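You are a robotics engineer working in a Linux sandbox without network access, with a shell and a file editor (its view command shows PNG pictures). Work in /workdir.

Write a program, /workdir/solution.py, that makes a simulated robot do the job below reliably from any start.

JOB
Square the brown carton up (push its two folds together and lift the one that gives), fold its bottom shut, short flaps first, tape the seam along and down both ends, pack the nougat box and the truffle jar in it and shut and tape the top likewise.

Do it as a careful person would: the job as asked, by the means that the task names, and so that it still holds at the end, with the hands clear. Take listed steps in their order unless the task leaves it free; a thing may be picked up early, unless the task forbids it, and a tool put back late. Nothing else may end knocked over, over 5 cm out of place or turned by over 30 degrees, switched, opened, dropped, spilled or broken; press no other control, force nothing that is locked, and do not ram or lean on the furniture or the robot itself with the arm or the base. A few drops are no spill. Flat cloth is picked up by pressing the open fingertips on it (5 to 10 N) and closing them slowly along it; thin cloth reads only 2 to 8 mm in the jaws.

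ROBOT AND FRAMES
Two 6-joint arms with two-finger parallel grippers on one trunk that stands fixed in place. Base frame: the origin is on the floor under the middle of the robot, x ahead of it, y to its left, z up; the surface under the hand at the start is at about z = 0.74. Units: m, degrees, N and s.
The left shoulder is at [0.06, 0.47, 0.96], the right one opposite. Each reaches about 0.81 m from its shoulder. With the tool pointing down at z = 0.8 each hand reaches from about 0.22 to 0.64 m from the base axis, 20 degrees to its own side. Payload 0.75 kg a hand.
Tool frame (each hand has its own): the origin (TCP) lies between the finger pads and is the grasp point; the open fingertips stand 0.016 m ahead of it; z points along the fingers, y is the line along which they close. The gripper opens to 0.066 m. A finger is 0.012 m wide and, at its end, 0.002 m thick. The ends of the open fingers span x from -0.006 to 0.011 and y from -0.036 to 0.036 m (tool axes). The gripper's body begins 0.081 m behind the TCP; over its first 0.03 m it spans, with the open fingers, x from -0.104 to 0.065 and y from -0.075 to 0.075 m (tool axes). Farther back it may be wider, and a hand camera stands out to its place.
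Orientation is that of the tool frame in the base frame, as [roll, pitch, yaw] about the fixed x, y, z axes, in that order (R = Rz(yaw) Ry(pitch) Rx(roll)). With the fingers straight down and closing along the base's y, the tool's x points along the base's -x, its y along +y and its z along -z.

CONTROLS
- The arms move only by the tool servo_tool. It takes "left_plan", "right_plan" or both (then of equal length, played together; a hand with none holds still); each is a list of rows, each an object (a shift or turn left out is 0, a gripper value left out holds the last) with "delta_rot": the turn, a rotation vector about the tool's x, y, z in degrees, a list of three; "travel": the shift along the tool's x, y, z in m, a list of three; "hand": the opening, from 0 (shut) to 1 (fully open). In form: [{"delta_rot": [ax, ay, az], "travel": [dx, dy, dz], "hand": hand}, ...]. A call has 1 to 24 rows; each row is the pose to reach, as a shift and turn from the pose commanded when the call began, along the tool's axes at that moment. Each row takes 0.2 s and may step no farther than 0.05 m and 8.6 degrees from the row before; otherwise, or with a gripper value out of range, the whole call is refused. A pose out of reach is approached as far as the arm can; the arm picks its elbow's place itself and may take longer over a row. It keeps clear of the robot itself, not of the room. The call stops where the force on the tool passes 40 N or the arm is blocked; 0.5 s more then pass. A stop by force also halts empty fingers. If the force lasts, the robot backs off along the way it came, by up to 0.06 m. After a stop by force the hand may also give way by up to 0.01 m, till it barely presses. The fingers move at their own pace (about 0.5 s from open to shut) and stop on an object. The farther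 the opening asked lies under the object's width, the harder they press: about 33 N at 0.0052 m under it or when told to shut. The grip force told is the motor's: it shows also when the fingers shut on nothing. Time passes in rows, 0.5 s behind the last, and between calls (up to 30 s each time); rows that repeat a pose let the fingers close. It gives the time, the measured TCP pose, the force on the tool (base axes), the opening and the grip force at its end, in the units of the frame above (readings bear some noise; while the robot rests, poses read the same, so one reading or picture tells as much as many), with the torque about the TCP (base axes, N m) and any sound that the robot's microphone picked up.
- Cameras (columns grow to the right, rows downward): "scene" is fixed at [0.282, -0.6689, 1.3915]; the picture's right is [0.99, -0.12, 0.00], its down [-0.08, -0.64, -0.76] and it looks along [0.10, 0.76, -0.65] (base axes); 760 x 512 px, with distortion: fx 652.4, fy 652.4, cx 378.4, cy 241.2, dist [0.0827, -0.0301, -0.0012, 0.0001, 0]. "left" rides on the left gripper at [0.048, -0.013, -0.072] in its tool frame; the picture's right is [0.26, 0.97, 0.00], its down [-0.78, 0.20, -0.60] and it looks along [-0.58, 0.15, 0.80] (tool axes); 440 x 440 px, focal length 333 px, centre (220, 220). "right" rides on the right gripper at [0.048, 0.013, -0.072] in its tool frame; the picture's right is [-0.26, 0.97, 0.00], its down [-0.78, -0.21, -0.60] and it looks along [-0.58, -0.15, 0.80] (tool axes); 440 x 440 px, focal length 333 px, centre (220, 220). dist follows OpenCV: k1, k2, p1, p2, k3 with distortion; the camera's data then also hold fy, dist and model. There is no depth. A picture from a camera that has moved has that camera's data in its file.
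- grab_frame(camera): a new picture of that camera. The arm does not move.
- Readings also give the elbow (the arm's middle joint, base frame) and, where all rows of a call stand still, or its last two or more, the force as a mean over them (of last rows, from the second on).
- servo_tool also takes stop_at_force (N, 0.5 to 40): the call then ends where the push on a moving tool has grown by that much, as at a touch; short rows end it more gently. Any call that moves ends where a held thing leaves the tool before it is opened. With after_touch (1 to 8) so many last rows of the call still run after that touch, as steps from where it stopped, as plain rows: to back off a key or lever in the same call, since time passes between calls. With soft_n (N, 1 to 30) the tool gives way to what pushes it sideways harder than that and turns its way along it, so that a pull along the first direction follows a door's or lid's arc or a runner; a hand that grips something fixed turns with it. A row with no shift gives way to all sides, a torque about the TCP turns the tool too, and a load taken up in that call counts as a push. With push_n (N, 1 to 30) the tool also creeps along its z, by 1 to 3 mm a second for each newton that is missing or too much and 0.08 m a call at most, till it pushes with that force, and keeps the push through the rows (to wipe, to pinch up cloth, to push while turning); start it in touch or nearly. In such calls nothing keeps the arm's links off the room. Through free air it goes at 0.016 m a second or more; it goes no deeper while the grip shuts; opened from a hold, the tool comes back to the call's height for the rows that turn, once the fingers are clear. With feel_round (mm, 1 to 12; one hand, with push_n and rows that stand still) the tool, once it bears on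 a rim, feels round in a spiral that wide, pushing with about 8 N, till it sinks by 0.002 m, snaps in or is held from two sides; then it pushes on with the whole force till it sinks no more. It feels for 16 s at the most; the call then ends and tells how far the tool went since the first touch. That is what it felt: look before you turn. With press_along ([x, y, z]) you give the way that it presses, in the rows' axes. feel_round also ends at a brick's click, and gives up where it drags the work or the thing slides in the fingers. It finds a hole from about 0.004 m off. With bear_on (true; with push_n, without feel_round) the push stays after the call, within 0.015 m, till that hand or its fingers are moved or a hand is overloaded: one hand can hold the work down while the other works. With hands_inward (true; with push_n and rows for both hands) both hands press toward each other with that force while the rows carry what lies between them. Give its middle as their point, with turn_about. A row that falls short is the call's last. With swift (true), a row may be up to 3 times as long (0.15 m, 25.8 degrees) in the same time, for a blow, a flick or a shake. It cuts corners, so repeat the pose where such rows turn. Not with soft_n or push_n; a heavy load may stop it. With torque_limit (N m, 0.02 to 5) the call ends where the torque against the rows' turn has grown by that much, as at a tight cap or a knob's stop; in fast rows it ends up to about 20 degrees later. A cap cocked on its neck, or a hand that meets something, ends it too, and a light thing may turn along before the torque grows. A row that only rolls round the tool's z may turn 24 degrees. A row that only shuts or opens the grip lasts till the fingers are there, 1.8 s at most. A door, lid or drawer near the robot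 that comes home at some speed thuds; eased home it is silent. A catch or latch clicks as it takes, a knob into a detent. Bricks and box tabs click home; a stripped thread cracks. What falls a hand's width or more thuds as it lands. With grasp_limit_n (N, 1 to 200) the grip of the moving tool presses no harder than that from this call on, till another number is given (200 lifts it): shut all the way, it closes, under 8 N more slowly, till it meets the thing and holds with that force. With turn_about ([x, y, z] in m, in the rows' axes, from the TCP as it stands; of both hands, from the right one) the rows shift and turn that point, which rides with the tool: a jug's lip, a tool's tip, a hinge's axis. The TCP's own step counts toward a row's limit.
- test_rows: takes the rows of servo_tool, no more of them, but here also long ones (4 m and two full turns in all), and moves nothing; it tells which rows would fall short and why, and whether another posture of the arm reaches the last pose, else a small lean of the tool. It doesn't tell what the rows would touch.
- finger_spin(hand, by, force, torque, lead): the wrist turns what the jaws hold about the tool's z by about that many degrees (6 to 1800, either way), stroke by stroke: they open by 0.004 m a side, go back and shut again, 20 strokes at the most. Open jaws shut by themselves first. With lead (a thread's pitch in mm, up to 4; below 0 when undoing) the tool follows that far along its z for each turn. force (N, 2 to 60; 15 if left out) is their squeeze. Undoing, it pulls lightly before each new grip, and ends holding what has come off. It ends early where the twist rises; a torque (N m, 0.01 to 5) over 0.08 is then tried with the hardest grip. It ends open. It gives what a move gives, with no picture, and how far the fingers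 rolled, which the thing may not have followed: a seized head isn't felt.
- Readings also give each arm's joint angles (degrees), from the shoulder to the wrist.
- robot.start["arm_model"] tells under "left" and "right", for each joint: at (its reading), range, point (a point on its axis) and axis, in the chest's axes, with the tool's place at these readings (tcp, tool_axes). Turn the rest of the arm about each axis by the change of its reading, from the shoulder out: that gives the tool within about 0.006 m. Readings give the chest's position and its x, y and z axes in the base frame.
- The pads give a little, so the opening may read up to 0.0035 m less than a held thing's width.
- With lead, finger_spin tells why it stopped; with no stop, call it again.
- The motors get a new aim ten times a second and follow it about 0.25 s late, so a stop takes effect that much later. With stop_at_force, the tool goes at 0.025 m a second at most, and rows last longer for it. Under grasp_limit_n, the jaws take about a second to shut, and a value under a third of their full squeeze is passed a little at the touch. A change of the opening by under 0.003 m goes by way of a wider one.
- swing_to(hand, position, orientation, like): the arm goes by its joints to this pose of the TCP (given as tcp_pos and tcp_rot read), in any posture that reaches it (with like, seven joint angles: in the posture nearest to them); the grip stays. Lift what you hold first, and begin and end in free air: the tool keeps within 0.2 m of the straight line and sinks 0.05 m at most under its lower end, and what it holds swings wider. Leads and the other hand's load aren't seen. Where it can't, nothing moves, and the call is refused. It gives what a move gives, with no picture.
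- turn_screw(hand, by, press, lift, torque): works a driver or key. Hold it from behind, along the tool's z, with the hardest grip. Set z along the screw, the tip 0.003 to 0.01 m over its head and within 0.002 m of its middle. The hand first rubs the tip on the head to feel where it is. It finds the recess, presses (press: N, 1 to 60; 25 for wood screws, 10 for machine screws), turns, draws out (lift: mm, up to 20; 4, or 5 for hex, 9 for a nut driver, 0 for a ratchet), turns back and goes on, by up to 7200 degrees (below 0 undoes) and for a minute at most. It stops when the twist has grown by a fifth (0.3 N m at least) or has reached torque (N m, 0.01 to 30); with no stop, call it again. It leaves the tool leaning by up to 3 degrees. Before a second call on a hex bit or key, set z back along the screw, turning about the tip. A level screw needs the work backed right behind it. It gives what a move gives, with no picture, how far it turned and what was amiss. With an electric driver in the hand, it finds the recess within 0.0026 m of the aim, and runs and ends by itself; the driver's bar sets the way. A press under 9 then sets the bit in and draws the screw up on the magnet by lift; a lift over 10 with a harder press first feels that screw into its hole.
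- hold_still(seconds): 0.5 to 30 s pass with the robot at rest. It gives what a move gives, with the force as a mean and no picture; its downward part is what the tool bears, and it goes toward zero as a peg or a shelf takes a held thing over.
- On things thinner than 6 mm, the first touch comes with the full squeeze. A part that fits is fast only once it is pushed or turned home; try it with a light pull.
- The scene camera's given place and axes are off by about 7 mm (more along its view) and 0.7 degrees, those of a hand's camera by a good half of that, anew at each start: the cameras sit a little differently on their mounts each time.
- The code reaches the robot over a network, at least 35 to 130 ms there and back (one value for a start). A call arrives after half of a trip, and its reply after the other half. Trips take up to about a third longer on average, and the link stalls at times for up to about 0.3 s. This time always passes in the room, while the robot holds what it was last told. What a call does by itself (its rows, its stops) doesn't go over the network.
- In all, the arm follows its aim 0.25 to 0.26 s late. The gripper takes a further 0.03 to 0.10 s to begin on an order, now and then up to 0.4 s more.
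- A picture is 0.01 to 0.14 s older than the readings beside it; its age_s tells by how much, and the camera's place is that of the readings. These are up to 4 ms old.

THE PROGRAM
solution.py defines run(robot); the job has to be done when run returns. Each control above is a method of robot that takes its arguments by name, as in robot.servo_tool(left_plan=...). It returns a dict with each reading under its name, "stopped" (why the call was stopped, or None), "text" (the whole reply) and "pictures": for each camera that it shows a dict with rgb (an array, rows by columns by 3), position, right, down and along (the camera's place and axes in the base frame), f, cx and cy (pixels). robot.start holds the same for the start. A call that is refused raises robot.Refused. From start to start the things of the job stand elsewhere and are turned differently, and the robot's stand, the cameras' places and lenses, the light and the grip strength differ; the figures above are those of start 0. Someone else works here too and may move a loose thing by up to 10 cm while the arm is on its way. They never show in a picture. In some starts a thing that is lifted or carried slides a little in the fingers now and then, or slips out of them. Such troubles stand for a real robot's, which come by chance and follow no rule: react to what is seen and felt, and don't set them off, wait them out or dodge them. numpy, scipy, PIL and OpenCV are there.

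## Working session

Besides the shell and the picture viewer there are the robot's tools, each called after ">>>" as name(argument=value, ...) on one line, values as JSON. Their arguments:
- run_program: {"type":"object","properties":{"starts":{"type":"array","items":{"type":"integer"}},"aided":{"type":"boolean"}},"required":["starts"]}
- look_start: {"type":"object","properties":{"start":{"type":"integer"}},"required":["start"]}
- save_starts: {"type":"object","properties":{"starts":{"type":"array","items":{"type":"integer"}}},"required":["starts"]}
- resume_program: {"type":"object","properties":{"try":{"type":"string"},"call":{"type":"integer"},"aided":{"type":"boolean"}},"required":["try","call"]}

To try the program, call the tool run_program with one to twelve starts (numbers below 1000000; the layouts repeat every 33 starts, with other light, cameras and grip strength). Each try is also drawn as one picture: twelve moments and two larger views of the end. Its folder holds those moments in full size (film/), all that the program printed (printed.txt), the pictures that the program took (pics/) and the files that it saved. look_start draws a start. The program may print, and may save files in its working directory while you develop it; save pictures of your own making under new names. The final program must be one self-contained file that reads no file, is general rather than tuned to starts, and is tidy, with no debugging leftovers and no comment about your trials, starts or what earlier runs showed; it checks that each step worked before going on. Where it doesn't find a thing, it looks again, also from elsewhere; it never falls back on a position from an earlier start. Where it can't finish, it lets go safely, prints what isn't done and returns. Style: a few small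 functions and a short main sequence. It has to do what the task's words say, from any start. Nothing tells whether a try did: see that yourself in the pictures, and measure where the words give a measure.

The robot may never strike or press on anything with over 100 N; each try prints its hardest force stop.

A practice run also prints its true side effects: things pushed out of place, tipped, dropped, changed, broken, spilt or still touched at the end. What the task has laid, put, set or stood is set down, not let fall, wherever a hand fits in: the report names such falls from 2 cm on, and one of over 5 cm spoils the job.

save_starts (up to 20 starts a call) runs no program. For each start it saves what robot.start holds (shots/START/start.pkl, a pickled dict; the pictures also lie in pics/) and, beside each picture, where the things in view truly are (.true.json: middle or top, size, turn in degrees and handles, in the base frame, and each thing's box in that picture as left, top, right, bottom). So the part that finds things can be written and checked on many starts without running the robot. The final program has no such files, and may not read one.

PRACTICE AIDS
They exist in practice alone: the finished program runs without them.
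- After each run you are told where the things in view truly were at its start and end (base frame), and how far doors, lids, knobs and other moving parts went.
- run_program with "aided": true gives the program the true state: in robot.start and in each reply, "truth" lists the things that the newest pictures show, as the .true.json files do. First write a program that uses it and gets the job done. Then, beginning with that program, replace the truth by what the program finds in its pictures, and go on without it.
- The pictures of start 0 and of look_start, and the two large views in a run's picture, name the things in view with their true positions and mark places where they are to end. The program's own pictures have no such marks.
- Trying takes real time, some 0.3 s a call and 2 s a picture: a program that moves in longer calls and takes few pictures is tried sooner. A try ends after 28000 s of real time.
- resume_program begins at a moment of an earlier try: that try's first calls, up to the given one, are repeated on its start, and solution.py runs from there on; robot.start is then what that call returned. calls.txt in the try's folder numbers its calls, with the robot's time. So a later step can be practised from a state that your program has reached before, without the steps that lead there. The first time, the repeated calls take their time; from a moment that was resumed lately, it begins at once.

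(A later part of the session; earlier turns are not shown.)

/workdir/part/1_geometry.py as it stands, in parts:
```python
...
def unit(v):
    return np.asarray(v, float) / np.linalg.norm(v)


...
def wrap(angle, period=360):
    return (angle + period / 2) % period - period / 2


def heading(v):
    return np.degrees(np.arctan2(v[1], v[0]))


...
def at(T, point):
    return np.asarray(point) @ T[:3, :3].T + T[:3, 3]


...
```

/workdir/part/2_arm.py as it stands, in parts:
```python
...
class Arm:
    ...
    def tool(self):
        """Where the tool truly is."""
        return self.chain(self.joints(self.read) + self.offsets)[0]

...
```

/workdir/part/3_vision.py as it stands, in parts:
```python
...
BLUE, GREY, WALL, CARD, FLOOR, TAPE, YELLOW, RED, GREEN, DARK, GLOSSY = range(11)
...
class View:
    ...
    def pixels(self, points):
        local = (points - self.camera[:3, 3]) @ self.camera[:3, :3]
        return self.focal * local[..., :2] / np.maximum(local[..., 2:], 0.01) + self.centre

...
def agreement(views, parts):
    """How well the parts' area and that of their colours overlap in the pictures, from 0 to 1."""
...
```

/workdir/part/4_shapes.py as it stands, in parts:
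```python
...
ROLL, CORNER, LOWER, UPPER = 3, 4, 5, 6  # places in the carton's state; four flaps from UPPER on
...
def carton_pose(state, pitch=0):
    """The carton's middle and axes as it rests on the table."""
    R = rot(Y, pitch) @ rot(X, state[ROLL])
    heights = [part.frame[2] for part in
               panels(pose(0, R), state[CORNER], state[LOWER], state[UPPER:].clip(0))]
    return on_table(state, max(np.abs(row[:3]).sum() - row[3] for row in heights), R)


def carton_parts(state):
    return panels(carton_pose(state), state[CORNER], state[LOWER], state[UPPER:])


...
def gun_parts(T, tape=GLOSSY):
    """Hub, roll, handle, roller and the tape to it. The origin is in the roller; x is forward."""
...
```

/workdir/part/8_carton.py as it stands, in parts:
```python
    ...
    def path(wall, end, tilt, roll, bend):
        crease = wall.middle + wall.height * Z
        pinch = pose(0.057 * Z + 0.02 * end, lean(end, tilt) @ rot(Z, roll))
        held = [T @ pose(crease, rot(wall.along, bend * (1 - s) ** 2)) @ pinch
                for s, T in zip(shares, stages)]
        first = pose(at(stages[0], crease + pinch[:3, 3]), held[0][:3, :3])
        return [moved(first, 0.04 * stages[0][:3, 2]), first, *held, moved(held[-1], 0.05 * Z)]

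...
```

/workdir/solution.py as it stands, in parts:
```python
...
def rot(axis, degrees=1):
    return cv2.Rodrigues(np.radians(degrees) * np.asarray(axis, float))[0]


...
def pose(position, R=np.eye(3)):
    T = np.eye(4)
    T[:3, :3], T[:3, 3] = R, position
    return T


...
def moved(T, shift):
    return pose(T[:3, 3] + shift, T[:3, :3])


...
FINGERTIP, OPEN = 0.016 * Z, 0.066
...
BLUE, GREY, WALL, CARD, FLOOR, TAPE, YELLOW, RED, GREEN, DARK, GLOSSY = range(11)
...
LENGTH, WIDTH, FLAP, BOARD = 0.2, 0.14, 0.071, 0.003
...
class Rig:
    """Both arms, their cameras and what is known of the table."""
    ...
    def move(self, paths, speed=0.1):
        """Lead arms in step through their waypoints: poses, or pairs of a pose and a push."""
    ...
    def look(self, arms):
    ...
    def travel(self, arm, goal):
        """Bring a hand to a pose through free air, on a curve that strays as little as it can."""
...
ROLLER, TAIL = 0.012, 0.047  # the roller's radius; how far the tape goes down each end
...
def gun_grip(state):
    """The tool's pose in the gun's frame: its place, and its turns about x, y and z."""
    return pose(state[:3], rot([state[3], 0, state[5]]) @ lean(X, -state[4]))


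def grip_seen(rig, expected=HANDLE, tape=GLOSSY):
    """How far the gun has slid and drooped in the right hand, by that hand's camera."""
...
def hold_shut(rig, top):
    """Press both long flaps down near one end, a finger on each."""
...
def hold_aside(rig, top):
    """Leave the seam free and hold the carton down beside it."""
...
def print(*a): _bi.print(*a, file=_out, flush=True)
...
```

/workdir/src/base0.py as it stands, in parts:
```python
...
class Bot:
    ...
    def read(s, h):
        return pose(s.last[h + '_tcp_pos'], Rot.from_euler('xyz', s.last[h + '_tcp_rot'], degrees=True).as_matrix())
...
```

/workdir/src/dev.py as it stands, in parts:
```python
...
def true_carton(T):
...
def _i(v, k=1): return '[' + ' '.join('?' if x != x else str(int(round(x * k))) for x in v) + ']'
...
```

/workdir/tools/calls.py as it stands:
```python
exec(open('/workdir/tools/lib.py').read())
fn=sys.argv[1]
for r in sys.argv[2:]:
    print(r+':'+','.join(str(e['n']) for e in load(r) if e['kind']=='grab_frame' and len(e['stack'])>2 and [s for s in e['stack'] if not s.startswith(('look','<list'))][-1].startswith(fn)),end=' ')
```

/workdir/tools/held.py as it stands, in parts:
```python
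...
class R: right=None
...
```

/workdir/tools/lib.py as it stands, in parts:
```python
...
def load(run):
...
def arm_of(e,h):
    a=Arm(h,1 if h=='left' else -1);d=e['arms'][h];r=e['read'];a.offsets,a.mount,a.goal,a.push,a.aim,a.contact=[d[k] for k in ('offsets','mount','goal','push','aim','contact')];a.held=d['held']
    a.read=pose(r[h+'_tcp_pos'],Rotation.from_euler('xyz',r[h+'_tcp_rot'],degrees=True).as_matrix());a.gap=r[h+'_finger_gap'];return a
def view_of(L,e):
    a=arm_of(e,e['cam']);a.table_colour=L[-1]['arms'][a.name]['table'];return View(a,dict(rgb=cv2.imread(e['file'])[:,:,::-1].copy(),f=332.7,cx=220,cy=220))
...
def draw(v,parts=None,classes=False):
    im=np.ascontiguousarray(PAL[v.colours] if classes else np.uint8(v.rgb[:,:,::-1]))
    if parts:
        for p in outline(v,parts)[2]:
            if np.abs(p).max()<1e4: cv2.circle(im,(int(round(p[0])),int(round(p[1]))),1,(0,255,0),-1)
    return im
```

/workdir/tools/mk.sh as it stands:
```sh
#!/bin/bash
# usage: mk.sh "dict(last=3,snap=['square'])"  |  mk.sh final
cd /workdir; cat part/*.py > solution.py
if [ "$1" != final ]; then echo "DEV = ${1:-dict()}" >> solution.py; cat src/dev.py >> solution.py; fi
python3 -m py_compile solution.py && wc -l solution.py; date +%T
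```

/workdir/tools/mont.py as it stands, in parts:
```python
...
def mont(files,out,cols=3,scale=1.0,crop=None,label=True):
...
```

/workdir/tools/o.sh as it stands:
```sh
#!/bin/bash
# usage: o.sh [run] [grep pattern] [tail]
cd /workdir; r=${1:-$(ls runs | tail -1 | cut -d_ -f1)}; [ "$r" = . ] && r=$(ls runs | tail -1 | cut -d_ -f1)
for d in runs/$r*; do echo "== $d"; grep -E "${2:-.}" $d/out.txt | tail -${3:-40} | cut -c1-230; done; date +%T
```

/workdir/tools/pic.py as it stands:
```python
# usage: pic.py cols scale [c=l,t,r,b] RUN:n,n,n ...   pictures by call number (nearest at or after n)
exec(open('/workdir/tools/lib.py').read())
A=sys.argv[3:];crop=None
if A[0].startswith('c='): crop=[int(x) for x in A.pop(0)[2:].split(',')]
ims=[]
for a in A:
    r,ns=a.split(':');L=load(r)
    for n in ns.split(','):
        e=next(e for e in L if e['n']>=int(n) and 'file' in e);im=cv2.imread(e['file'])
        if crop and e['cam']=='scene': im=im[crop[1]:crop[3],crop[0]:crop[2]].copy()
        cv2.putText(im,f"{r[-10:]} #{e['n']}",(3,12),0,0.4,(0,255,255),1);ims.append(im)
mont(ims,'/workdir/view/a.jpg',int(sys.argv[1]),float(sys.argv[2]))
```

View /workdir/view/a.jpg

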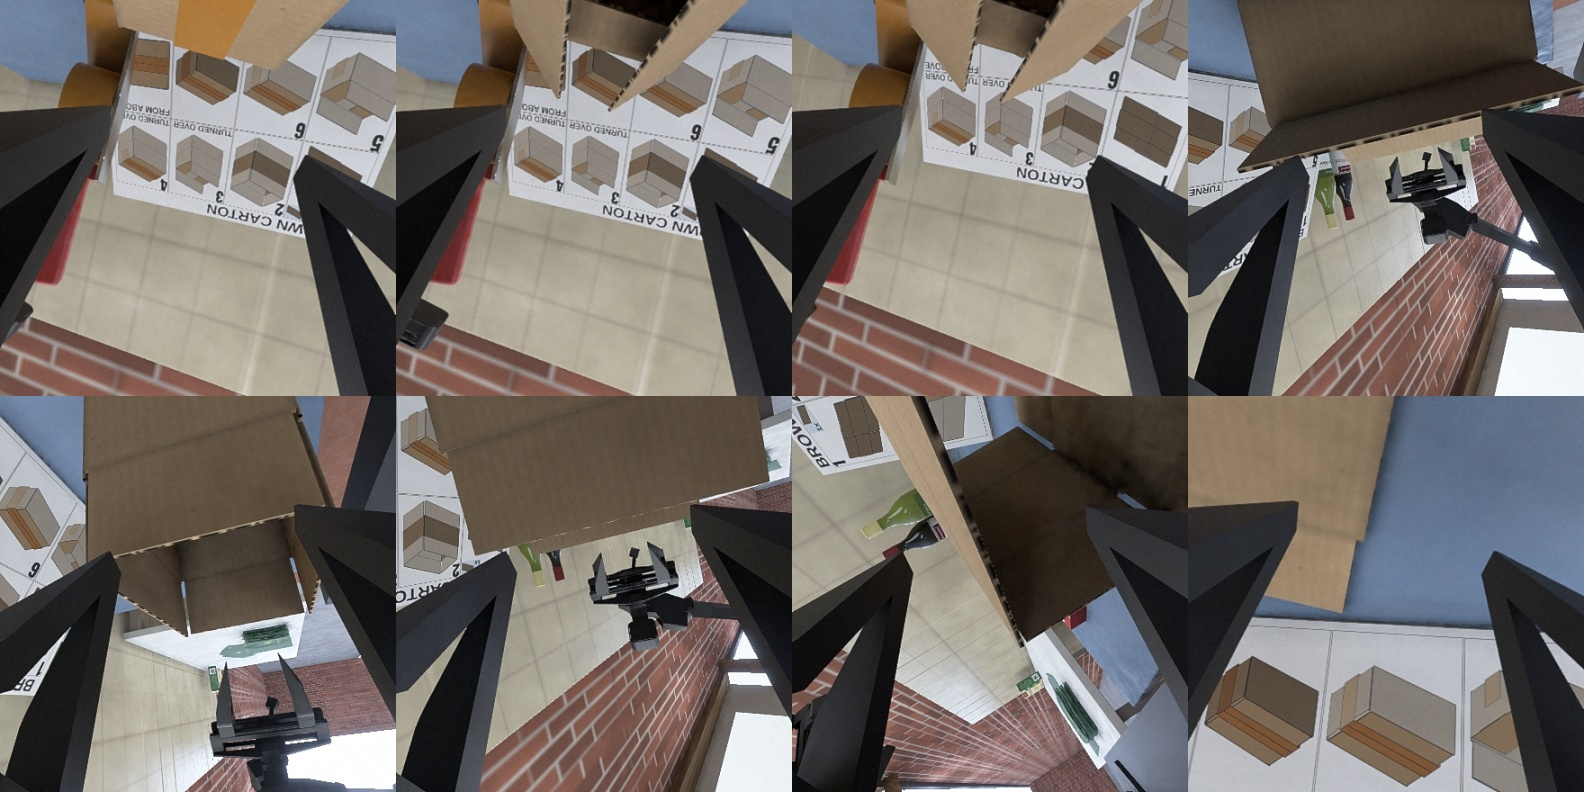

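```bash
cd /workdir && cat > exp/h3.py <<'E'


_send = Rig.send
def send(self, rows):
    f = _sys._getframe(2)
    if f.f_code.co_name != 'roll': return _send(self, rows)
    while any(rows.values()):
        _send(self, {a: r[:2] for a, r in rows.items()}); rows = {a: r[2:] for a, r in rows.items()}
Rig.send = send
import inspect as _in
def draw_tape(rig, top):
    arm, state = rig.right, grip_seen(rig)
    grip, end = gun_grip(state), LENGTH / 2 + BOARD + ROLLER
    def way(x, z, slope, push_x=0, push_z=0):
        return top @ pose([x, 0, z], rot(Y, slope) @ rot(X, 90)) @ grip, top[:3, :3] @ [push_x, 0, push_z]
    def roll(*stages):
        rig.move({arm: [way(*stage) for stage in stages]}, 0.04)
    def rol2(*stages):
        rig.heard = ''; rig.move({arm: [way(*stage) for stage in stages]}, 0.04); return rig.heard
    rig.travel(arm, moved(way(end + 0.03, -TAIL, 85)[0], -0.1 * top[:3, 1]))
    grip = gun_grip(grip_seen(rig, state, TAPE))
    arm.contact = np.linalg.inv(grip)[:3, 3]
    hold_shut(rig, top)
    force = 7.5
    roll((end + 0.025, -TAIL, 92), (end + 0.003, -TAIL, 99), (end, -TAIL, 99, -force), (end, -0.009, 99, -force), (end, -0.006, 98))
    roll((end, 0.022, 92), (0.087, 0.022, 80), (0.084, ROLLER, 76, -1, -6), (0.03, ROLLER, 70, -1, -6))
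    hold_aside(rig, top)
    roll((-0.04, ROLLER, 55, -1, -6), (-0.088, ROLLER, 40, -1, -6), (-0.1, 0.013, 38),
         (-end - 0.014, ROLLER, 35), (-end - 0.014, -0.02, 35), (-end, -0.02, 35, 6.5),
         (-end, -TAIL, 35, 6.5, -1), (-end, -TAIL, 46, 6), (-end, -TAIL, 56, 4), (-end - 0.03, -TAIL, 56))
    rol2((-end - 0.03, 0.03, 60))
    rig.robot.grab_frame(camera='scene')
    for d in (0.04, 0.05, 0.06, 0.07, 0.08, 0.1):
        a = rol2((-0.05, 0.07, 60), (0.06, 0.07, 65), (0.06, 0.02, 65))
        b = rol2((0.06, ROLLER, 65, 0, -7), (0.05, ROLLER, 65, -1, -7))
        c = rol2((0.05, 0.024, 65), (0.05 - d, 0.024, 65))
        e = rol2((0.05 - d, ROLLER, 65, 0, -7))
        print('RES gap', d, [a, b, c, e, rol2((0.05 - d, 0.024, 65))])
    arm.contact = FINGERTIP
    rol2((0, 0.06, 60))
    rig.move({rig.left: [rig.left.goal, moved(rig.left.goal, 0.08 * Z + 0.04 * top[:3, 1])]})
E
tools/mk.sh "dict(tries=1,last=17)" && cat exp/h3.py >> solution.py
```

```text
1516 solution.py
19:44:31
```

>>> resume_program(try="runs/062_start3", call=607, aided=true)

```text
start 3: the program ran to its end; ended at 1704 s after 166 calls; force stops 0; side effects: none; picture: runs/065_start3/film.png
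truly, at the start (base frame, m): nougat box middle [0.391, 0.363, 0.757], turned -78.0 degrees; brown carton inside top [0.26, 0.151, 0.813], turned -73.0 degrees; truffle jar middle [0.403, -0.203, 0.776], turned 168.0 degrees; brown carton back wall middle [0.345, 0.03, 0.751], turned to 178.0 degrees (shut 90.0, open 0.0); brown carton back bottom flap middle [0.262, 0.005, 0.751], turned to 0.0 degrees (shut 90.0, open 0.0); brown carton back top flap middle [0.427, 0.056, 0.751], turned to 0.0 degrees (shut 90.0, open 0.0); brown carton front top flap middle [0.385, 0.19, 0.742], turned to 0.0 degrees (shut 90.0, open 0.0); brown carton left wall middle [0.294, 0.193, 0.748], turned to 2.0 degrees (shut 90.0, open 0.0); brown carton left bottom flap middle [0.215, 0.168, 0.748], turned to 0.0 degrees (shut 90.0, open 0.0); brown carton left top flap middle [0.373, 0.217, 0.748], turned to 0.0 degrees (shut 90.0, open 0.0); leaflet middle [0.691, 0.002, 0.873], turned -77.0 degrees; red tape gun middle [0.5, -0.335, 0.769], turned 0.0 degrees; white wine bottle middle [0.787, 0.52, 0.89], turned -99.0 degrees
truly, at the end (base frame, m): brown carton middle [0.325, -0.096, 0.792], turned 158.0 degrees; nougat box middle [0.342, -0.049, 0.764], turned 156.0 degrees; red tape gun middle [0.578, -0.438, 0.769], turned -19.0 degrees; brown carton front top flap middle [0.335, -0.072, 0.868], turned to 45.4 degrees (shut 90.0, open 0.0)
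truly, parts that move: brown carton back wall turns from 90 (shut) to 0 (open) degrees: 178 at the start, 45 to 178 on the way, 90.6 at the end; brown carton back bottom flap turns from 90 (shut) to 0 (open) degrees: 0 at the start, -12.1 to 90.4 on the way, 90 at the end; brown carton back top flap turns from 90 (shut) to 0 (open) degrees: 0 at the start, -107.4 to 90.8 on the way, 46.9 at the end; brown carton front top flap turns from 90 (shut) to 0 (open) degrees: 0 at the start, -111.5 to 90.7 on the way, 45.4 at the end; brown carton left wall turns from 90 (shut) to 0 (open) degrees: 2 at the start, 2 to 135 on the way, 89.4 at the end; brown carton left bottom flap turns from 90 (shut) to 0 (open) degrees: 0 at the start, 0 to 138.6 on the way, 89.7 at the end; brown carton left top flap turns from 90 (shut) to 0 (open) degrees: 0 at the start, 0 to 140.4 on the way, 86.7 at the end; brown carton right top flap turns from 90 (shut) to 0 (open) degrees: 86.6 at the start, 86.6 to 90 on the way, 86.9 at the end
```

```bash
cd /workdir && export OMP_NUM_THREADS=1; tools/o.sh . "RES|While|CRASH|Error"; python3 tools/gun.py $(ls runs | tail -1) | sed 's/want[^]]*] F[^]]*] //; s/ C\[.* h-\?[0-9] \[[^]]*\]//; s/ beta[0-9]*//'
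```

```text
== runs/065_start3
RES gap 0.04 ['', '', '', '', '']
RES gap 0.05 ['', '', '', '', '']
RES gap 0.06 ['', '', '', '', '']
RES gap 0.07 ['', '', '', '', '']
RES gap 0.08 ['', '', '', '', '']
RES gap 0.1 ['', '', '', '', '']
While taping the top: the tape does not go down an end.
20:02:40
#643 read[141 -91 -48] true[147 -72 -49] th86  
#644 read[141 -75 -48] true[145 -54 -48] th87  
#645 read[140 -58 -47] true[145 -37 -47] th88  
#646 read[141 -41 -47] true[146 -21 -47] th89  
#647 read[141 -24 -46] true[146 -4 -47] th90  
#648 read[140 -8 -47] true[142 13 -46] th91  
#649 read[127 1 -47] true[130 21 -47] th95  
#650 read[110 2 -46] true[114 20 -46] th99  
#651 read[98 3 -48] true[113 23 -53] th96  
#652 read[97 3 -35] true[113 23 -41] th96  
#653 read[97 4 -20] true[115 24 -26] th95  
#654 read[97 4 -10] true[114 24 -16] th96  
#655 read[117 2 -6] true[122 21 -9] th96  
#656 read[113 -2 1] true[118 17 -2] th95  
#657 read[113 0 12] true[119 19 10] th92  
#658 read[110 -1 18] true[116 17 15] th90  
#659 read[104 -1 17] true[112 18 15] th86  
#660 read[98 -2 17] true[104 17 15] th84  
#661 read[92 -1 17] true[98 18 15] th82  
#662 read[84 -1 17] true[91 17 15] th79  
#663 read[83 -1 13] true[90 18 12] th76  
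#664 read[80 1 12] true[85 16 11] th74  
#665 read[67 0 12] true[73 18 11] th73  
#666 read[57 1 12] true[64 18 11] th71  
#667 read[46 0 11] true[51 18 11] th70  
#668 read[35 1 12] true[42 20 11] th69  
#669 read[29 1 11] true[37 19 11] th68  
#675 read[14 3 12] true[20 20 12] th67  
#676 read[7 1 12] true[12 21 12] th65  
#677 read[-4 2 11] true[4 23 13] th62  
#678 read[-8 0 11] true[-2 21 11] th60  
#679 read[-14 0 11] true[-8 20 11] th58  
#680 read[-22 -2 10] true[-14 19 12] th55  
#681 read[-35 -2 10] true[-28 18 11] th54  
#682 read[-45 -2 9] true[-35 18 12] th51  
#683 read[-53 -1 9] true[-45 18 11] th49  
#684 read[-60 -1 9] true[-50 18 12] th46  
#685 read[-68 -1 8] true[-61 20 12] th44  
#686 read[-77 -1 8] true[-70 19 11] th42  
#687 read[-85 -1 7] true[-77 18 12] th39  
#688 read[-97 -1 7] true[-89 17 11] th38  
#689 read[-101 1 12] true[-94 19 15] th37  
#690 read[-112 1 12] true[-106 20 15] th36  
#691 read[-125 0 11] true[-119 17 12] th35  
#692 read[-129 -1 4] true[-122 18 7] th34  
#693 read[-129 -1 -8] true[-122 17 -6] th34  
#694 read[-128 -1 -21] true[-122 19 -18] th34  
#695 read[-122 -1 -19] true[-119 16 -20] th35  
#696 read[-110 1 -25] true[-119 12 -36] th40  
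#697 read[-109 0 -39] true[-118 8 -51] th40 rip 
#698 read[-107 -2 -50] true[-117 5 -63] th42 snap, rip 
#699 read[-108 -1 -49] true[-120 5 -61] th46  
#700 read[-115 0 -46] true[-127 2 -57] th50  
#701 read[-121 1 -44] true[-135 3 -55] th55  
#702 read[-129 2 -43] true[-144 1 -53] th59  
#703 read[-132 2 -43] true[-149 8 -53] th62  
#704 read[-133 0 -47] true[-150 5 -56] th62  
#705 read[-147 0 -47] true[-164 5 -56] th63  
```

```bash
cd /workdir && export OMP_NUM_THREADS=1; cat > tools/lat.py <<'E'
# usage: lat.py RUNPREFIX... : roller in the tool frame (believed) and true - believed in the top's frame at the far wall, on top, at the near wall
exec(open('/workdir/tools/lib.py').read())
def err(e):
    A=arm_of(e,'right');T=A.tool();st=e['things']['carton'];top=carton_pose(st)@pose(.052*Z)
    g=e['truth'].get('red tape gun');c=true_carton(e['truth'])
    if not (g and c): return np.full(3,np.nan),np.full(3,np.nan)
    h=np.array(g['handles'][0]);R=Rotation.align_vectors([unit(g['centre']-h),-T[:3,1]],[unit([.0935,.0175,0]),Y],weights=[np.inf,1])[0].as_matrix()
    p=h+R@[.236,-.034,0];hd=st[2]+wrap(heading(c[0][:3,0])-st[2],180);tt=pose(c[0][:3,3]+.052*Z,rot(Z,hd))
    return at(np.linalg.inv(tt),p),at(np.linalg.inv(T),p)
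for pre in sys.argv[1:]:
  for d in sorted(glob.glob(f'/workdir/runs/{pre}*')):
    r=os.path.basename(d);L=load(r);G=[]
    for e in L:
        if e['kind']=='servo_tool' and any(s.startswith('draw_tape') for s in e['stack']) and any(s.startswith(('roll','hold_shut')) for s in e['stack']):
            if not G or e['n']-G[-1][-1]['n']>20: G.append([])
            G[-1].append(e)
    for g in G:
        h=[e for e in g if any(s.startswith('hold_shut') for s in e['stack'])];w=[e for e in g if e not in h]
        print(r,w[0]['n'],'believed',_i(w[0]['arms']['right']['contact'],1000),'true',_i(err(h[-1])[1],1000),'y:',_i([err(e)[0][1] for e in w[:8]],1000))
E
python3 tools/lat.py 062 065; cat tools/held.py; python3 tools/calls.py grip_seen 062_start3 065_start3 062_start13
```

```text
062_start0 373 believed [154 35 110] true [160 36 100] y: [-3 -6 -6 -4 -7 -3 -1 -1]
062_start0 640 believed [156 37 110] true [161 38 101] y: [0 -4 -5 -4 -4 0 -3 3]
062_start13 375 believed [149 36 116] true [152 31 114] y: [1 -2 -2 -3 -4 1 2 -2]
062_start13 675 believed [133 36 140] true [132 30 141] y: [3 -1 -5 1 -4 0 2 2]
062_start13 752 believed [149 36 120] true [147 30 121] y: [6 1 2 0 2 0 5 6]
062_start26 373 believed [120 33 155] true [120 32 151] y: [3 -2 -5 -4 -5 2 -1 -3]
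062_start26 643 believed [115 32 157] true [119 31 150] y: [-6 -10 -9 -8 -8 -6 -7 -7]
062_start3 375 believed [154 36 112] true [151 36 115] y: [9 11 7 4 1 -1 -1 -4]
062_start3 643 believed [159 36 105] true [151 37 116] y: [16 15 13 15 9 1 2 1]
062_start3 725 believed [157 42 101] true [151 38 112] y: [16 13 9 5 1 -3 -3 -1]
062_start34 374 believed [120 34 152] true [114 29 155] y: [3 2 1 2 0 6 3 5]
062_start34 644 believed [132 36 136] true [128 30 139] y: [5 6 3 2 2 5 8 9]
062_start37 370 believed [105 32 167] true [113 42 156] y: [-2 -7 -5 -7 -5 -1 0 -2]
062_start37 663 believed [117 32 152] true [121 40 146] y: [0 -4 -2 0 -4 1 0 0]
062_start39 478 believed [157 33 114] true [160 36 107] y: [1 -1 0 0 -5 -6 -6 -6]
062_start39 746 believed [159 35 107] true [158 37 105] y: [8 4 5 7 3 0 0 1]
062_start40 391 believed [156 35 107] true [156 34 107] y: [5 2 2 1 0 4 2 3]
062_start40 662 believed [140 33 130] true [141 35 127] y: [0 1 -1 -5 -5 -1 0 1]
062_start41 373 believed [113 33 160] true [114 32 155] y: [-2 -8 -6 -6 -9 -8 -8 -9]
062_start41 641 believed [112 33 161] true [113 32 155] y: [-4 -11 -8 -8 -8 -5 -7 -6]
062_start42 371 believed [114 32 159] true [113 30 156] y: [3 -1 -2 -5 -3 -3 -2 -3]
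062_start42 639 believed [113 32 161] true [117 29 154] y: [-4 -7 -4 -5 -7 -6 -6 -3]
062_start43 407 believed [118 35 154] true [119 34 153] y: [0 -4 -4 -3 -8 -5 -2 -2]
062_start43 675 believed [111 32 162] true [116 35 152] y: [-7 -14 -11 -11 -10 -7 -7 -10]
062_start44 360 believed [153 34 114] true [156 36 107] y: [1 -2 -2 -2 -4 -5 -4 -5]
062_start44 632 believed [159 35 108] true [158 35 107] y: [6 5 4 3 0 -5 -2 1]
065_start3 643 believed [161 39 99] true [151 36 116] y: [-72 -54 -37 -21 -4 13 21 20]
exec(open('/workdir/tools/lib.py').read())
D=pickle.load(open('/workdir/exp/held.pkl','rb'))
class R: right=None
last=None;k=0
for r,n,v,G,b in D:
    k=0 if r!=last else (k+1)%3;R.look=lambda a:[v]
    if k<2 and '057' not in r:
        s=grip_seen(R) if k==0 else grip_seen(R,s,TAPE);F=v.tool@np.linalg.inv(gun_grip(s));E=np.linalg.inv(G)@F;a=agreement([v],gun_parts(F,[GLOSSY,TAPE][k]))
        print(('\n'+r if r!=last else ''),f"[{s[0]*1000:.0f} {s[2]*1000:.0f} {s[4]:.0f}/{b:.0f}] {a:.2f} e{_i(E[:3,3],1000)}",end=';')
    last=r
062_start3:358,362,393,627,630,661,709,712,743 065_start3:627,630,750 062_start13:358,362,393,658,662,693,736,739,770 
```

```bash
cd /workdir && export OMP_NUM_THREADS=1; cat > /tmp/a.py <<'E'
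exec(open('/workdir/tools/lib.py').read())
class R: pass
carry=lambda *a:None
ims=[]
for r,n0,n1 in (('062_start3',627,630),('065_start3',627,630),('062_start3',358,362),('062_start43',None,None)):
    L=load(r);G=[e for e in L if e['kind']=='grab_frame' and any(s.startswith('grip_seen') for s in e['stack'])]
    if n0 is None: n0,n1=G[3]['n'],G[4]['n']
    for n in (n0,n1):
        e=next(e for e in L if e['n']==n);v=view_of(L,e);R.look=lambda a:[v];R.right=v.arm
        s=grip_seen(R) if n==n0 else grip_seen(R,s,TAPE);P=gun_parts(v.tool@np.linalg.inv(gun_grip(s)),GLOSSY if n==n0 else TAPE)
        print(r,n,s,agreement([v],P),_i(np.linalg.inv(gun_grip(s))[:3,3],1000));ims.append(draw(v,P))
    ims.append(draw(v,P,True))
mont(ims,'/workdir/view/a.jpg',6,0.75)
E
python3 /tmp/a.py
```

```text
062_start3 627 [-0.19   0.034 -0.     0.06  34.081  0.412] 0.9770603228547153 [158 35 106]
062_start3 630 [-0.191  0.034  0.001  0.274 33.074  0.673] 0.9257375381485249 [159 36 105]
065_start3 627 [-0.189  0.034 -0.001 -0.136 34.281  0.432] 0.9765455436532942 [157 35 106]
065_start3 630 [-0.19   0.034  0.001  0.319 31.58   1.605] 0.9192338387869115 [161 39 99]
062_start3 358 [-0.189  0.034 -0.002  0.03  34.518  0.568] 0.9781531374328192 [157 36 105]
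062_start3 362 [-0.191  0.033  0.003  1.003 35.331  0.826] 0.9247919370848285 [154 36 112]
062_start43 659 [-0.193  0.033  0.001 -1.24  52.156 -0.553] 0.9237777492621584 [117 31 154]
062_start43 662 [-0.196  0.033  0.004 -1.585 54.1   -0.36 ] 0.904879175003848 [111 32 162]
```

View /workdir/view/a.jpg

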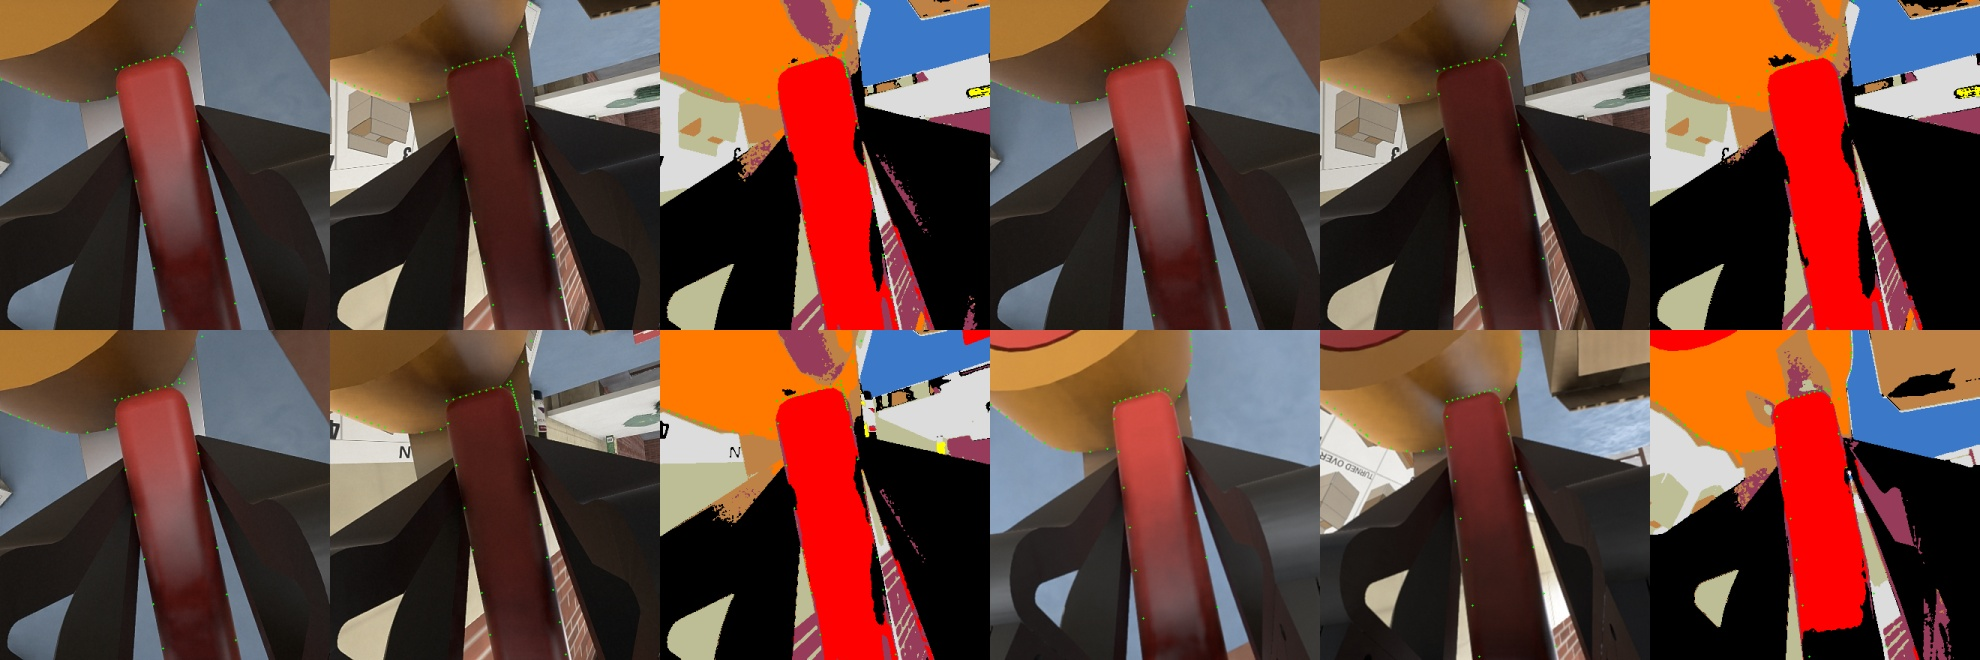

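```bash
cd /workdir && python3 - <<'E'
s=open('exp/h3.py').read()
s=s.replace("    grip = gun_grip(grip_seen(rig, state, TAPE))\n","")
s=s.replace("    force = 7.5\n","""    force = 7.5
    rig.look([rig.left])
    for z, slope in ((-TAIL, 95), (0.03, 95), (0.06, 95)):
        rol2((end + 0.025, z, slope)); rig.look([rig.left])
    rig.robot.grab_frame(camera='scene')
    top = top @ pose(-0.008 * Y)
""")
open('exp/h4.py','w').write(s+"\nTAIL = 0.042\n")
E
tools/mk.sh "dict(tries=1,last=17)" && cat exp/h4.py >> solution.py
```

```text
1516 solution.py
20:05:33
```

>>> resume_program(try="runs/062_start3", call=607, aided=true)

```text
start 3: the program ran to its end; ended at 1711 s after 174 calls; force stops 0; side effects: none; picture: runs/066_start3/film.png
truly, at the start (base frame, m): nougat box middle [0.391, 0.363, 0.757], turned -78.0 degrees; brown carton inside top [0.26, 0.151, 0.813], turned -73.0 degrees; truffle jar middle [0.403, -0.203, 0.776], turned 168.0 degrees; brown carton back wall middle [0.345, 0.03, 0.751], turned to 178.0 degrees (shut 90.0, open 0.0); brown carton back bottom flap middle [0.262, 0.005, 0.751], turned to 0.0 degrees (shut 90.0, open 0.0); brown carton back top flap middle [0.427, 0.056, 0.751], turned to 0.0 degrees (shut 90.0, open 0.0); brown carton front top flap middle [0.385, 0.19, 0.742], turned to 0.0 degrees (shut 90.0, open 0.0); brown carton left wall middle [0.294, 0.193, 0.748], turned to 2.0 degrees (shut 90.0, open 0.0); brown carton left bottom flap middle [0.215, 0.168, 0.748], turned to 0.0 degrees (shut 90.0, open 0.0); brown carton left top flap middle [0.373, 0.217, 0.748], turned to 0.0 degrees (shut 90.0, open 0.0); leaflet middle [0.691, 0.002, 0.873], turned -77.0 degrees; red tape gun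 middle [0.5, -0.335, 0.769], turned 0.0 degrees; white wine bottle middle [0.787, 0.52, 0.89], turned -99.0 degrees
truly, at the end (base frame, m): brown carton middle [0.324, -0.094, 0.792], turned 158.0 degrees; red tape gun middle [0.576, -0.439, 0.769], turned -20.0 degrees; brown carton front top flap middle [0.338, -0.061, 0.843], turned to 90.2 degrees (shut 90.0, open 0.0)
truly, parts that move: brown carton back wall turns from 90 (shut) to 0 (open) degrees: 178 at the start, 90.5 to 178 on the way, 90.5 at the end; brown carton back bottom flap turns from 90 (shut) to 0 (open) degrees: 0 at the start, 0 to 0 on the way, 0 at the end; brown carton back top flap turns from 90 (shut) to 0 (open) degrees: 0 at the start, 0 to 90.4 on the way, 90.3 at the end; brown carton front top flap turns from 90 (shut) to 0 (open) degrees: 0 at the start, 0 to 90.4 on the way, 90.2 at the end; brown carton left wall turns from 90 (shut) to 0 (open) degrees: 2 at the start, 2 to 89.5 on the way, 89.5 at the end; brown carton left bottom flap turns from 90 (shut) to 0 (open) degrees: 0 at the start, 0 to 0 on the way, 0 at the end; brown carton left top flap turns from 90 (shut) to 0 (open) degrees: 0 at the start, 0 to 90.1 on the way, 90 at the end; brown carton right top flap turns from 90 (shut) to 0 (open) degrees: 86.6 at the start, 86.6 to 91 on the way, 90 at the end
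```

```bash
cd /workdir && export OMP_NUM_THREADS=1; tools/o.sh . "RES|While|CRASH|Error"; R=$(ls runs | tail -1); python3 tools/gun.py $R | sed 's/want[^]]*] F[^]]*] //; s/ C\[.* h-\?[0-9] \[[^]]*\]//; s/ beta[0-9]*//' | grep -E "rip|snap"; python3 tools/pic.py 3 1.0 $(python3 tools/calls.py draw_tape $R) $(python3 tools/calls.py check_tape $R); ls -la view
```

```text
== runs/066_start3
RES gap 0.04 ['', 'rip', '', 'rip', '']
RES gap 0.05 ['', 'rip', '', 'snap, rip', '']
RES gap 0.06 ['', 'snap, rip', '', 'snap, rip', '']
RES gap 0.07 ['snap', 'rip', '', 'snap, rip', '']
RES gap 0.08 ['snap', 'rip', '', 'snap, rip', '']
RES gap 0.1 ['snap', 'rip', 'snap', 'rip', '']
20:12:01
#661 read[99 -6 -44] true[113 3 -50] th96 rip 
#662 read[98 -6 -33] true[114 5 -40] th96 rip 
#673 read[84 -7 14] true[88 4 11] th77 rip 
#675 read[69 -8 14] true[74 3 11] th73 rip 
#676 read[58 -8 14] true[62 3 11] th72 rip 
#678 read[36 -7 14] true[42 2 11] th69 rip 
#685 read[20 -7 14] true[26 2 12] th67 rip 
#687 read[1 -8 13] true[7 2 12] th63 rip 
#689 read[-14 -8 13] true[-7 1 11] th58 rip 
#690 read[-23 -9 13] true[-16 -1 11] th56 rip 
#692 read[-42 -9 12] true[-38 -1 10] th52 rip 
#694 read[-58 -9 12] true[-51 -1 11] th47 rip 
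#696 read[-75 -10 11] true[-68 -2 11] th42 rip 
#698 read[-93 -9 11] true[-86 -4 10] th38 rip 
#706 read[-112 -7 -26] true[-117 -4 -37] th39 rip 
#707 read[-111 -9 -41] true[-117 -5 -54] th40 rip 
#708 read[-107 -9 -42] true[-117 -5 -57] th44 snap, rip 
#710 read[-105 -9 -41] true[-119 -5 -56] th53 snap 
total 788
drwxr-xr-x  2 agent agent   4096 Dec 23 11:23 .
drwxr-xr-x 12 agent agent   4096 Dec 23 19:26 ..
-rw-r--r--  1 agent agent 530561 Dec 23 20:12 a.jpg
-rw-r--r--  1 agent agent 263989 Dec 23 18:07 b.jpg
```

View /workdir/view/a.jpg

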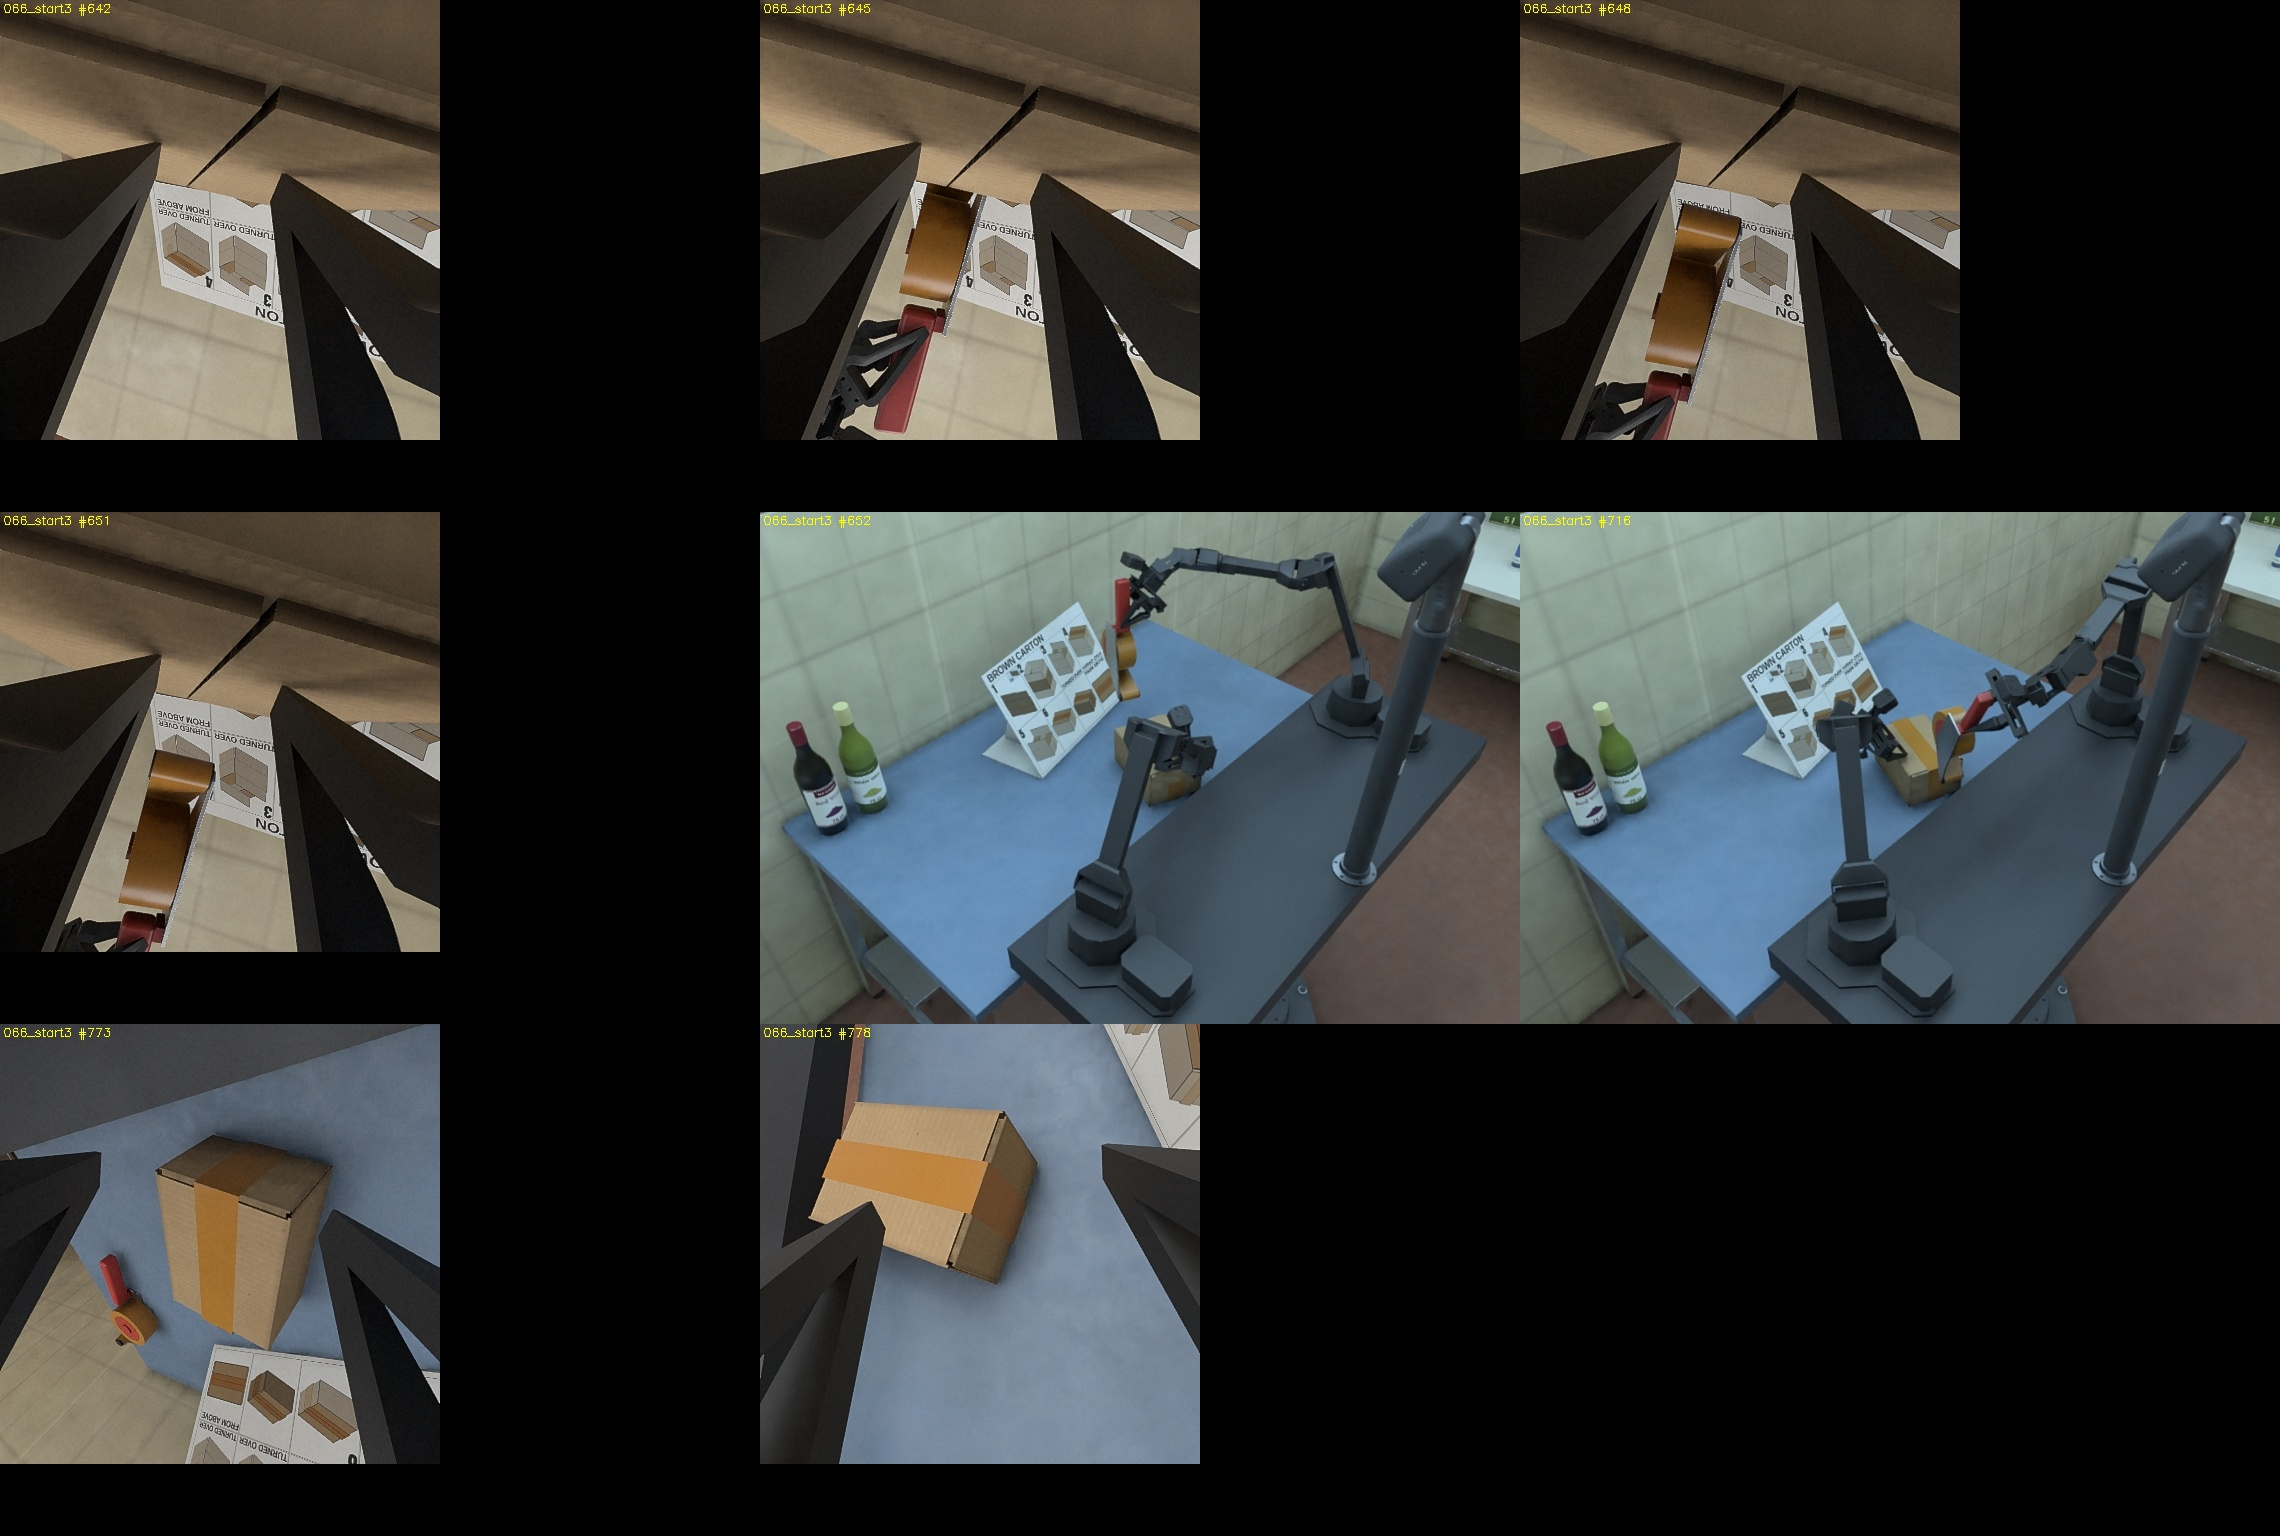

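```bash
cd /workdir && export OMP_NUM_THREADS=1; cat > /tmp/a.py <<'E'
s=open('/workdir/tools/lat.py').read();exec(s[:s.index('for pre in')])
class R: pass
carry=lambda *a:None
for d in sorted(glob.glob('/workdir/runs/059*')+glob.glob('/workdir/runs/062*')):
    r=os.path.basename(d);L=load(r);G=[e for e in L if e['kind']=='grab_frame' and any(s.startswith('grip_seen') for s in e['stack']) and any(s.startswith('draw_tape') for s in e['stack'])];o=r
    for a,b in zip(G[::2],G[1::2]):
        v=view_of(L,a);R.look=lambda x:[v];R.right=v.arm;s=grip_seen(R);c1=np.linalg.inv(gun_grip(s))[:3,3]
        w=[e for e in L if b['n']<e['n']<b['n']+32 and e['kind']=='servo_tool' and any(x.startswith('roll') for x in e['stack'])]
        if not w: continue
        A=arm_of(w[0],'right');dy=(A.tool()[:3,:3]@(A.contact-c1))@carton_pose(w[0]['things']['carton'])[:3,1]
        o+=f" | dy{dy*1000:.0f} {_i([err(e)[0][1]+dy for e in w[:6]],1000)}"
    print(o)
L=load('066_start3');ims=[]
for n in (648,):
    e=next(e for e in L if e['n']==n);v=view_of(L,e);A=arm_of(e,'right');grip=moved(A.held[2],-.029*Z)
    P=gun_parts(A.tool()@np.linalg.inv(grip),TAPE);st=e['things']['carton'].copy();st[UPPER:]=90
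    print(_i(err(e)[0],1000),_i(at(np.linalg.inv(carton_pose(st)@pose(.052*Z))@A.tool(),A.contact),1000))
    im=draw(v,P+carton_parts(st))
    for p in v.pixels(at(carton_pose(st),np.linspace([-.1,0,.052],[.1,0,.052],12))): cv2.circle(im,(int(p[0]),int(p[1])),1,(255,0,255),-1)
    ims+=[im,draw(v,P,True)]
mont(ims,'/workdir/view/a.jpg',2,1.5)
E
python3 /tmp/a.py
```

```text
059_start0 | dy9 [8 6 6 4 6 8] | dy13 [12 6 7 4 5 6]
059_start19 | dy11 [13 13 5 6 6 5] | dy8 [8 4 5 5 4 5]
059_start2 | dy9 [9 9 6 8 6 3] | dy4 [9 8 7 7 3 1]
059_start24 | dy14 [19 15 13 12 14 15] | dy11 [16 9 11 13 9 9]
059_start3 | dy13 [15 15 11 11 9 9] | dy9 [14 14 11 11 7 9]
059_start5 | dy10 [6 4 6 3 3 4]
062_start0 | dy15 [12 9 9 10 8 12] | dy9 [9 5 4 5 6 9]
062_start13 | dy7 [9 5 5 4 3 8] | dy1 [4 0 -4 2 -3 1] | dy3 [9 3 4 2 5 2]
062_start26 | dy9 [12 7 4 5 4 11] | dy12 [6 2 3 4 4 6]
062_start3 | dy7 [16 17 14 10 8 6] | dy-2 [15 13 12 13 7 0] | dy-0 [16 12 8 5 1 -4]
062_start34 | dy10 [14 12 12 12 10 16] | dy11 [16 16 13 13 13 16]
062_start37 | dy10 [8 3 5 3 5 9] | dy6 [6 2 4 6 2 7]
062_start39 | dy9 [10 9 9 10 4 3] | dy5 [12 9 10 12 7 5]
062_start40 | dy11 [16 13 13 12 11 14] | dy38 [38 39 37 33 33 37]
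062_start41 | dy13 [11 5 6 6 4 5] | dy12 [8 1 4 4 3 6]
062_start42 | dy10 [13 9 8 5 6 6] | dy15 [12 8 11 11 8 10]
062_start43 | dy9 [9 5 5 5 1 4] | dy10 [3 -5 -1 -1 0 2]
062_start44 | dy10 [11 8 8 8 7 5] | dy7 [13 11 10 9 6 2]
[143 11 27] [141 1 28]
```

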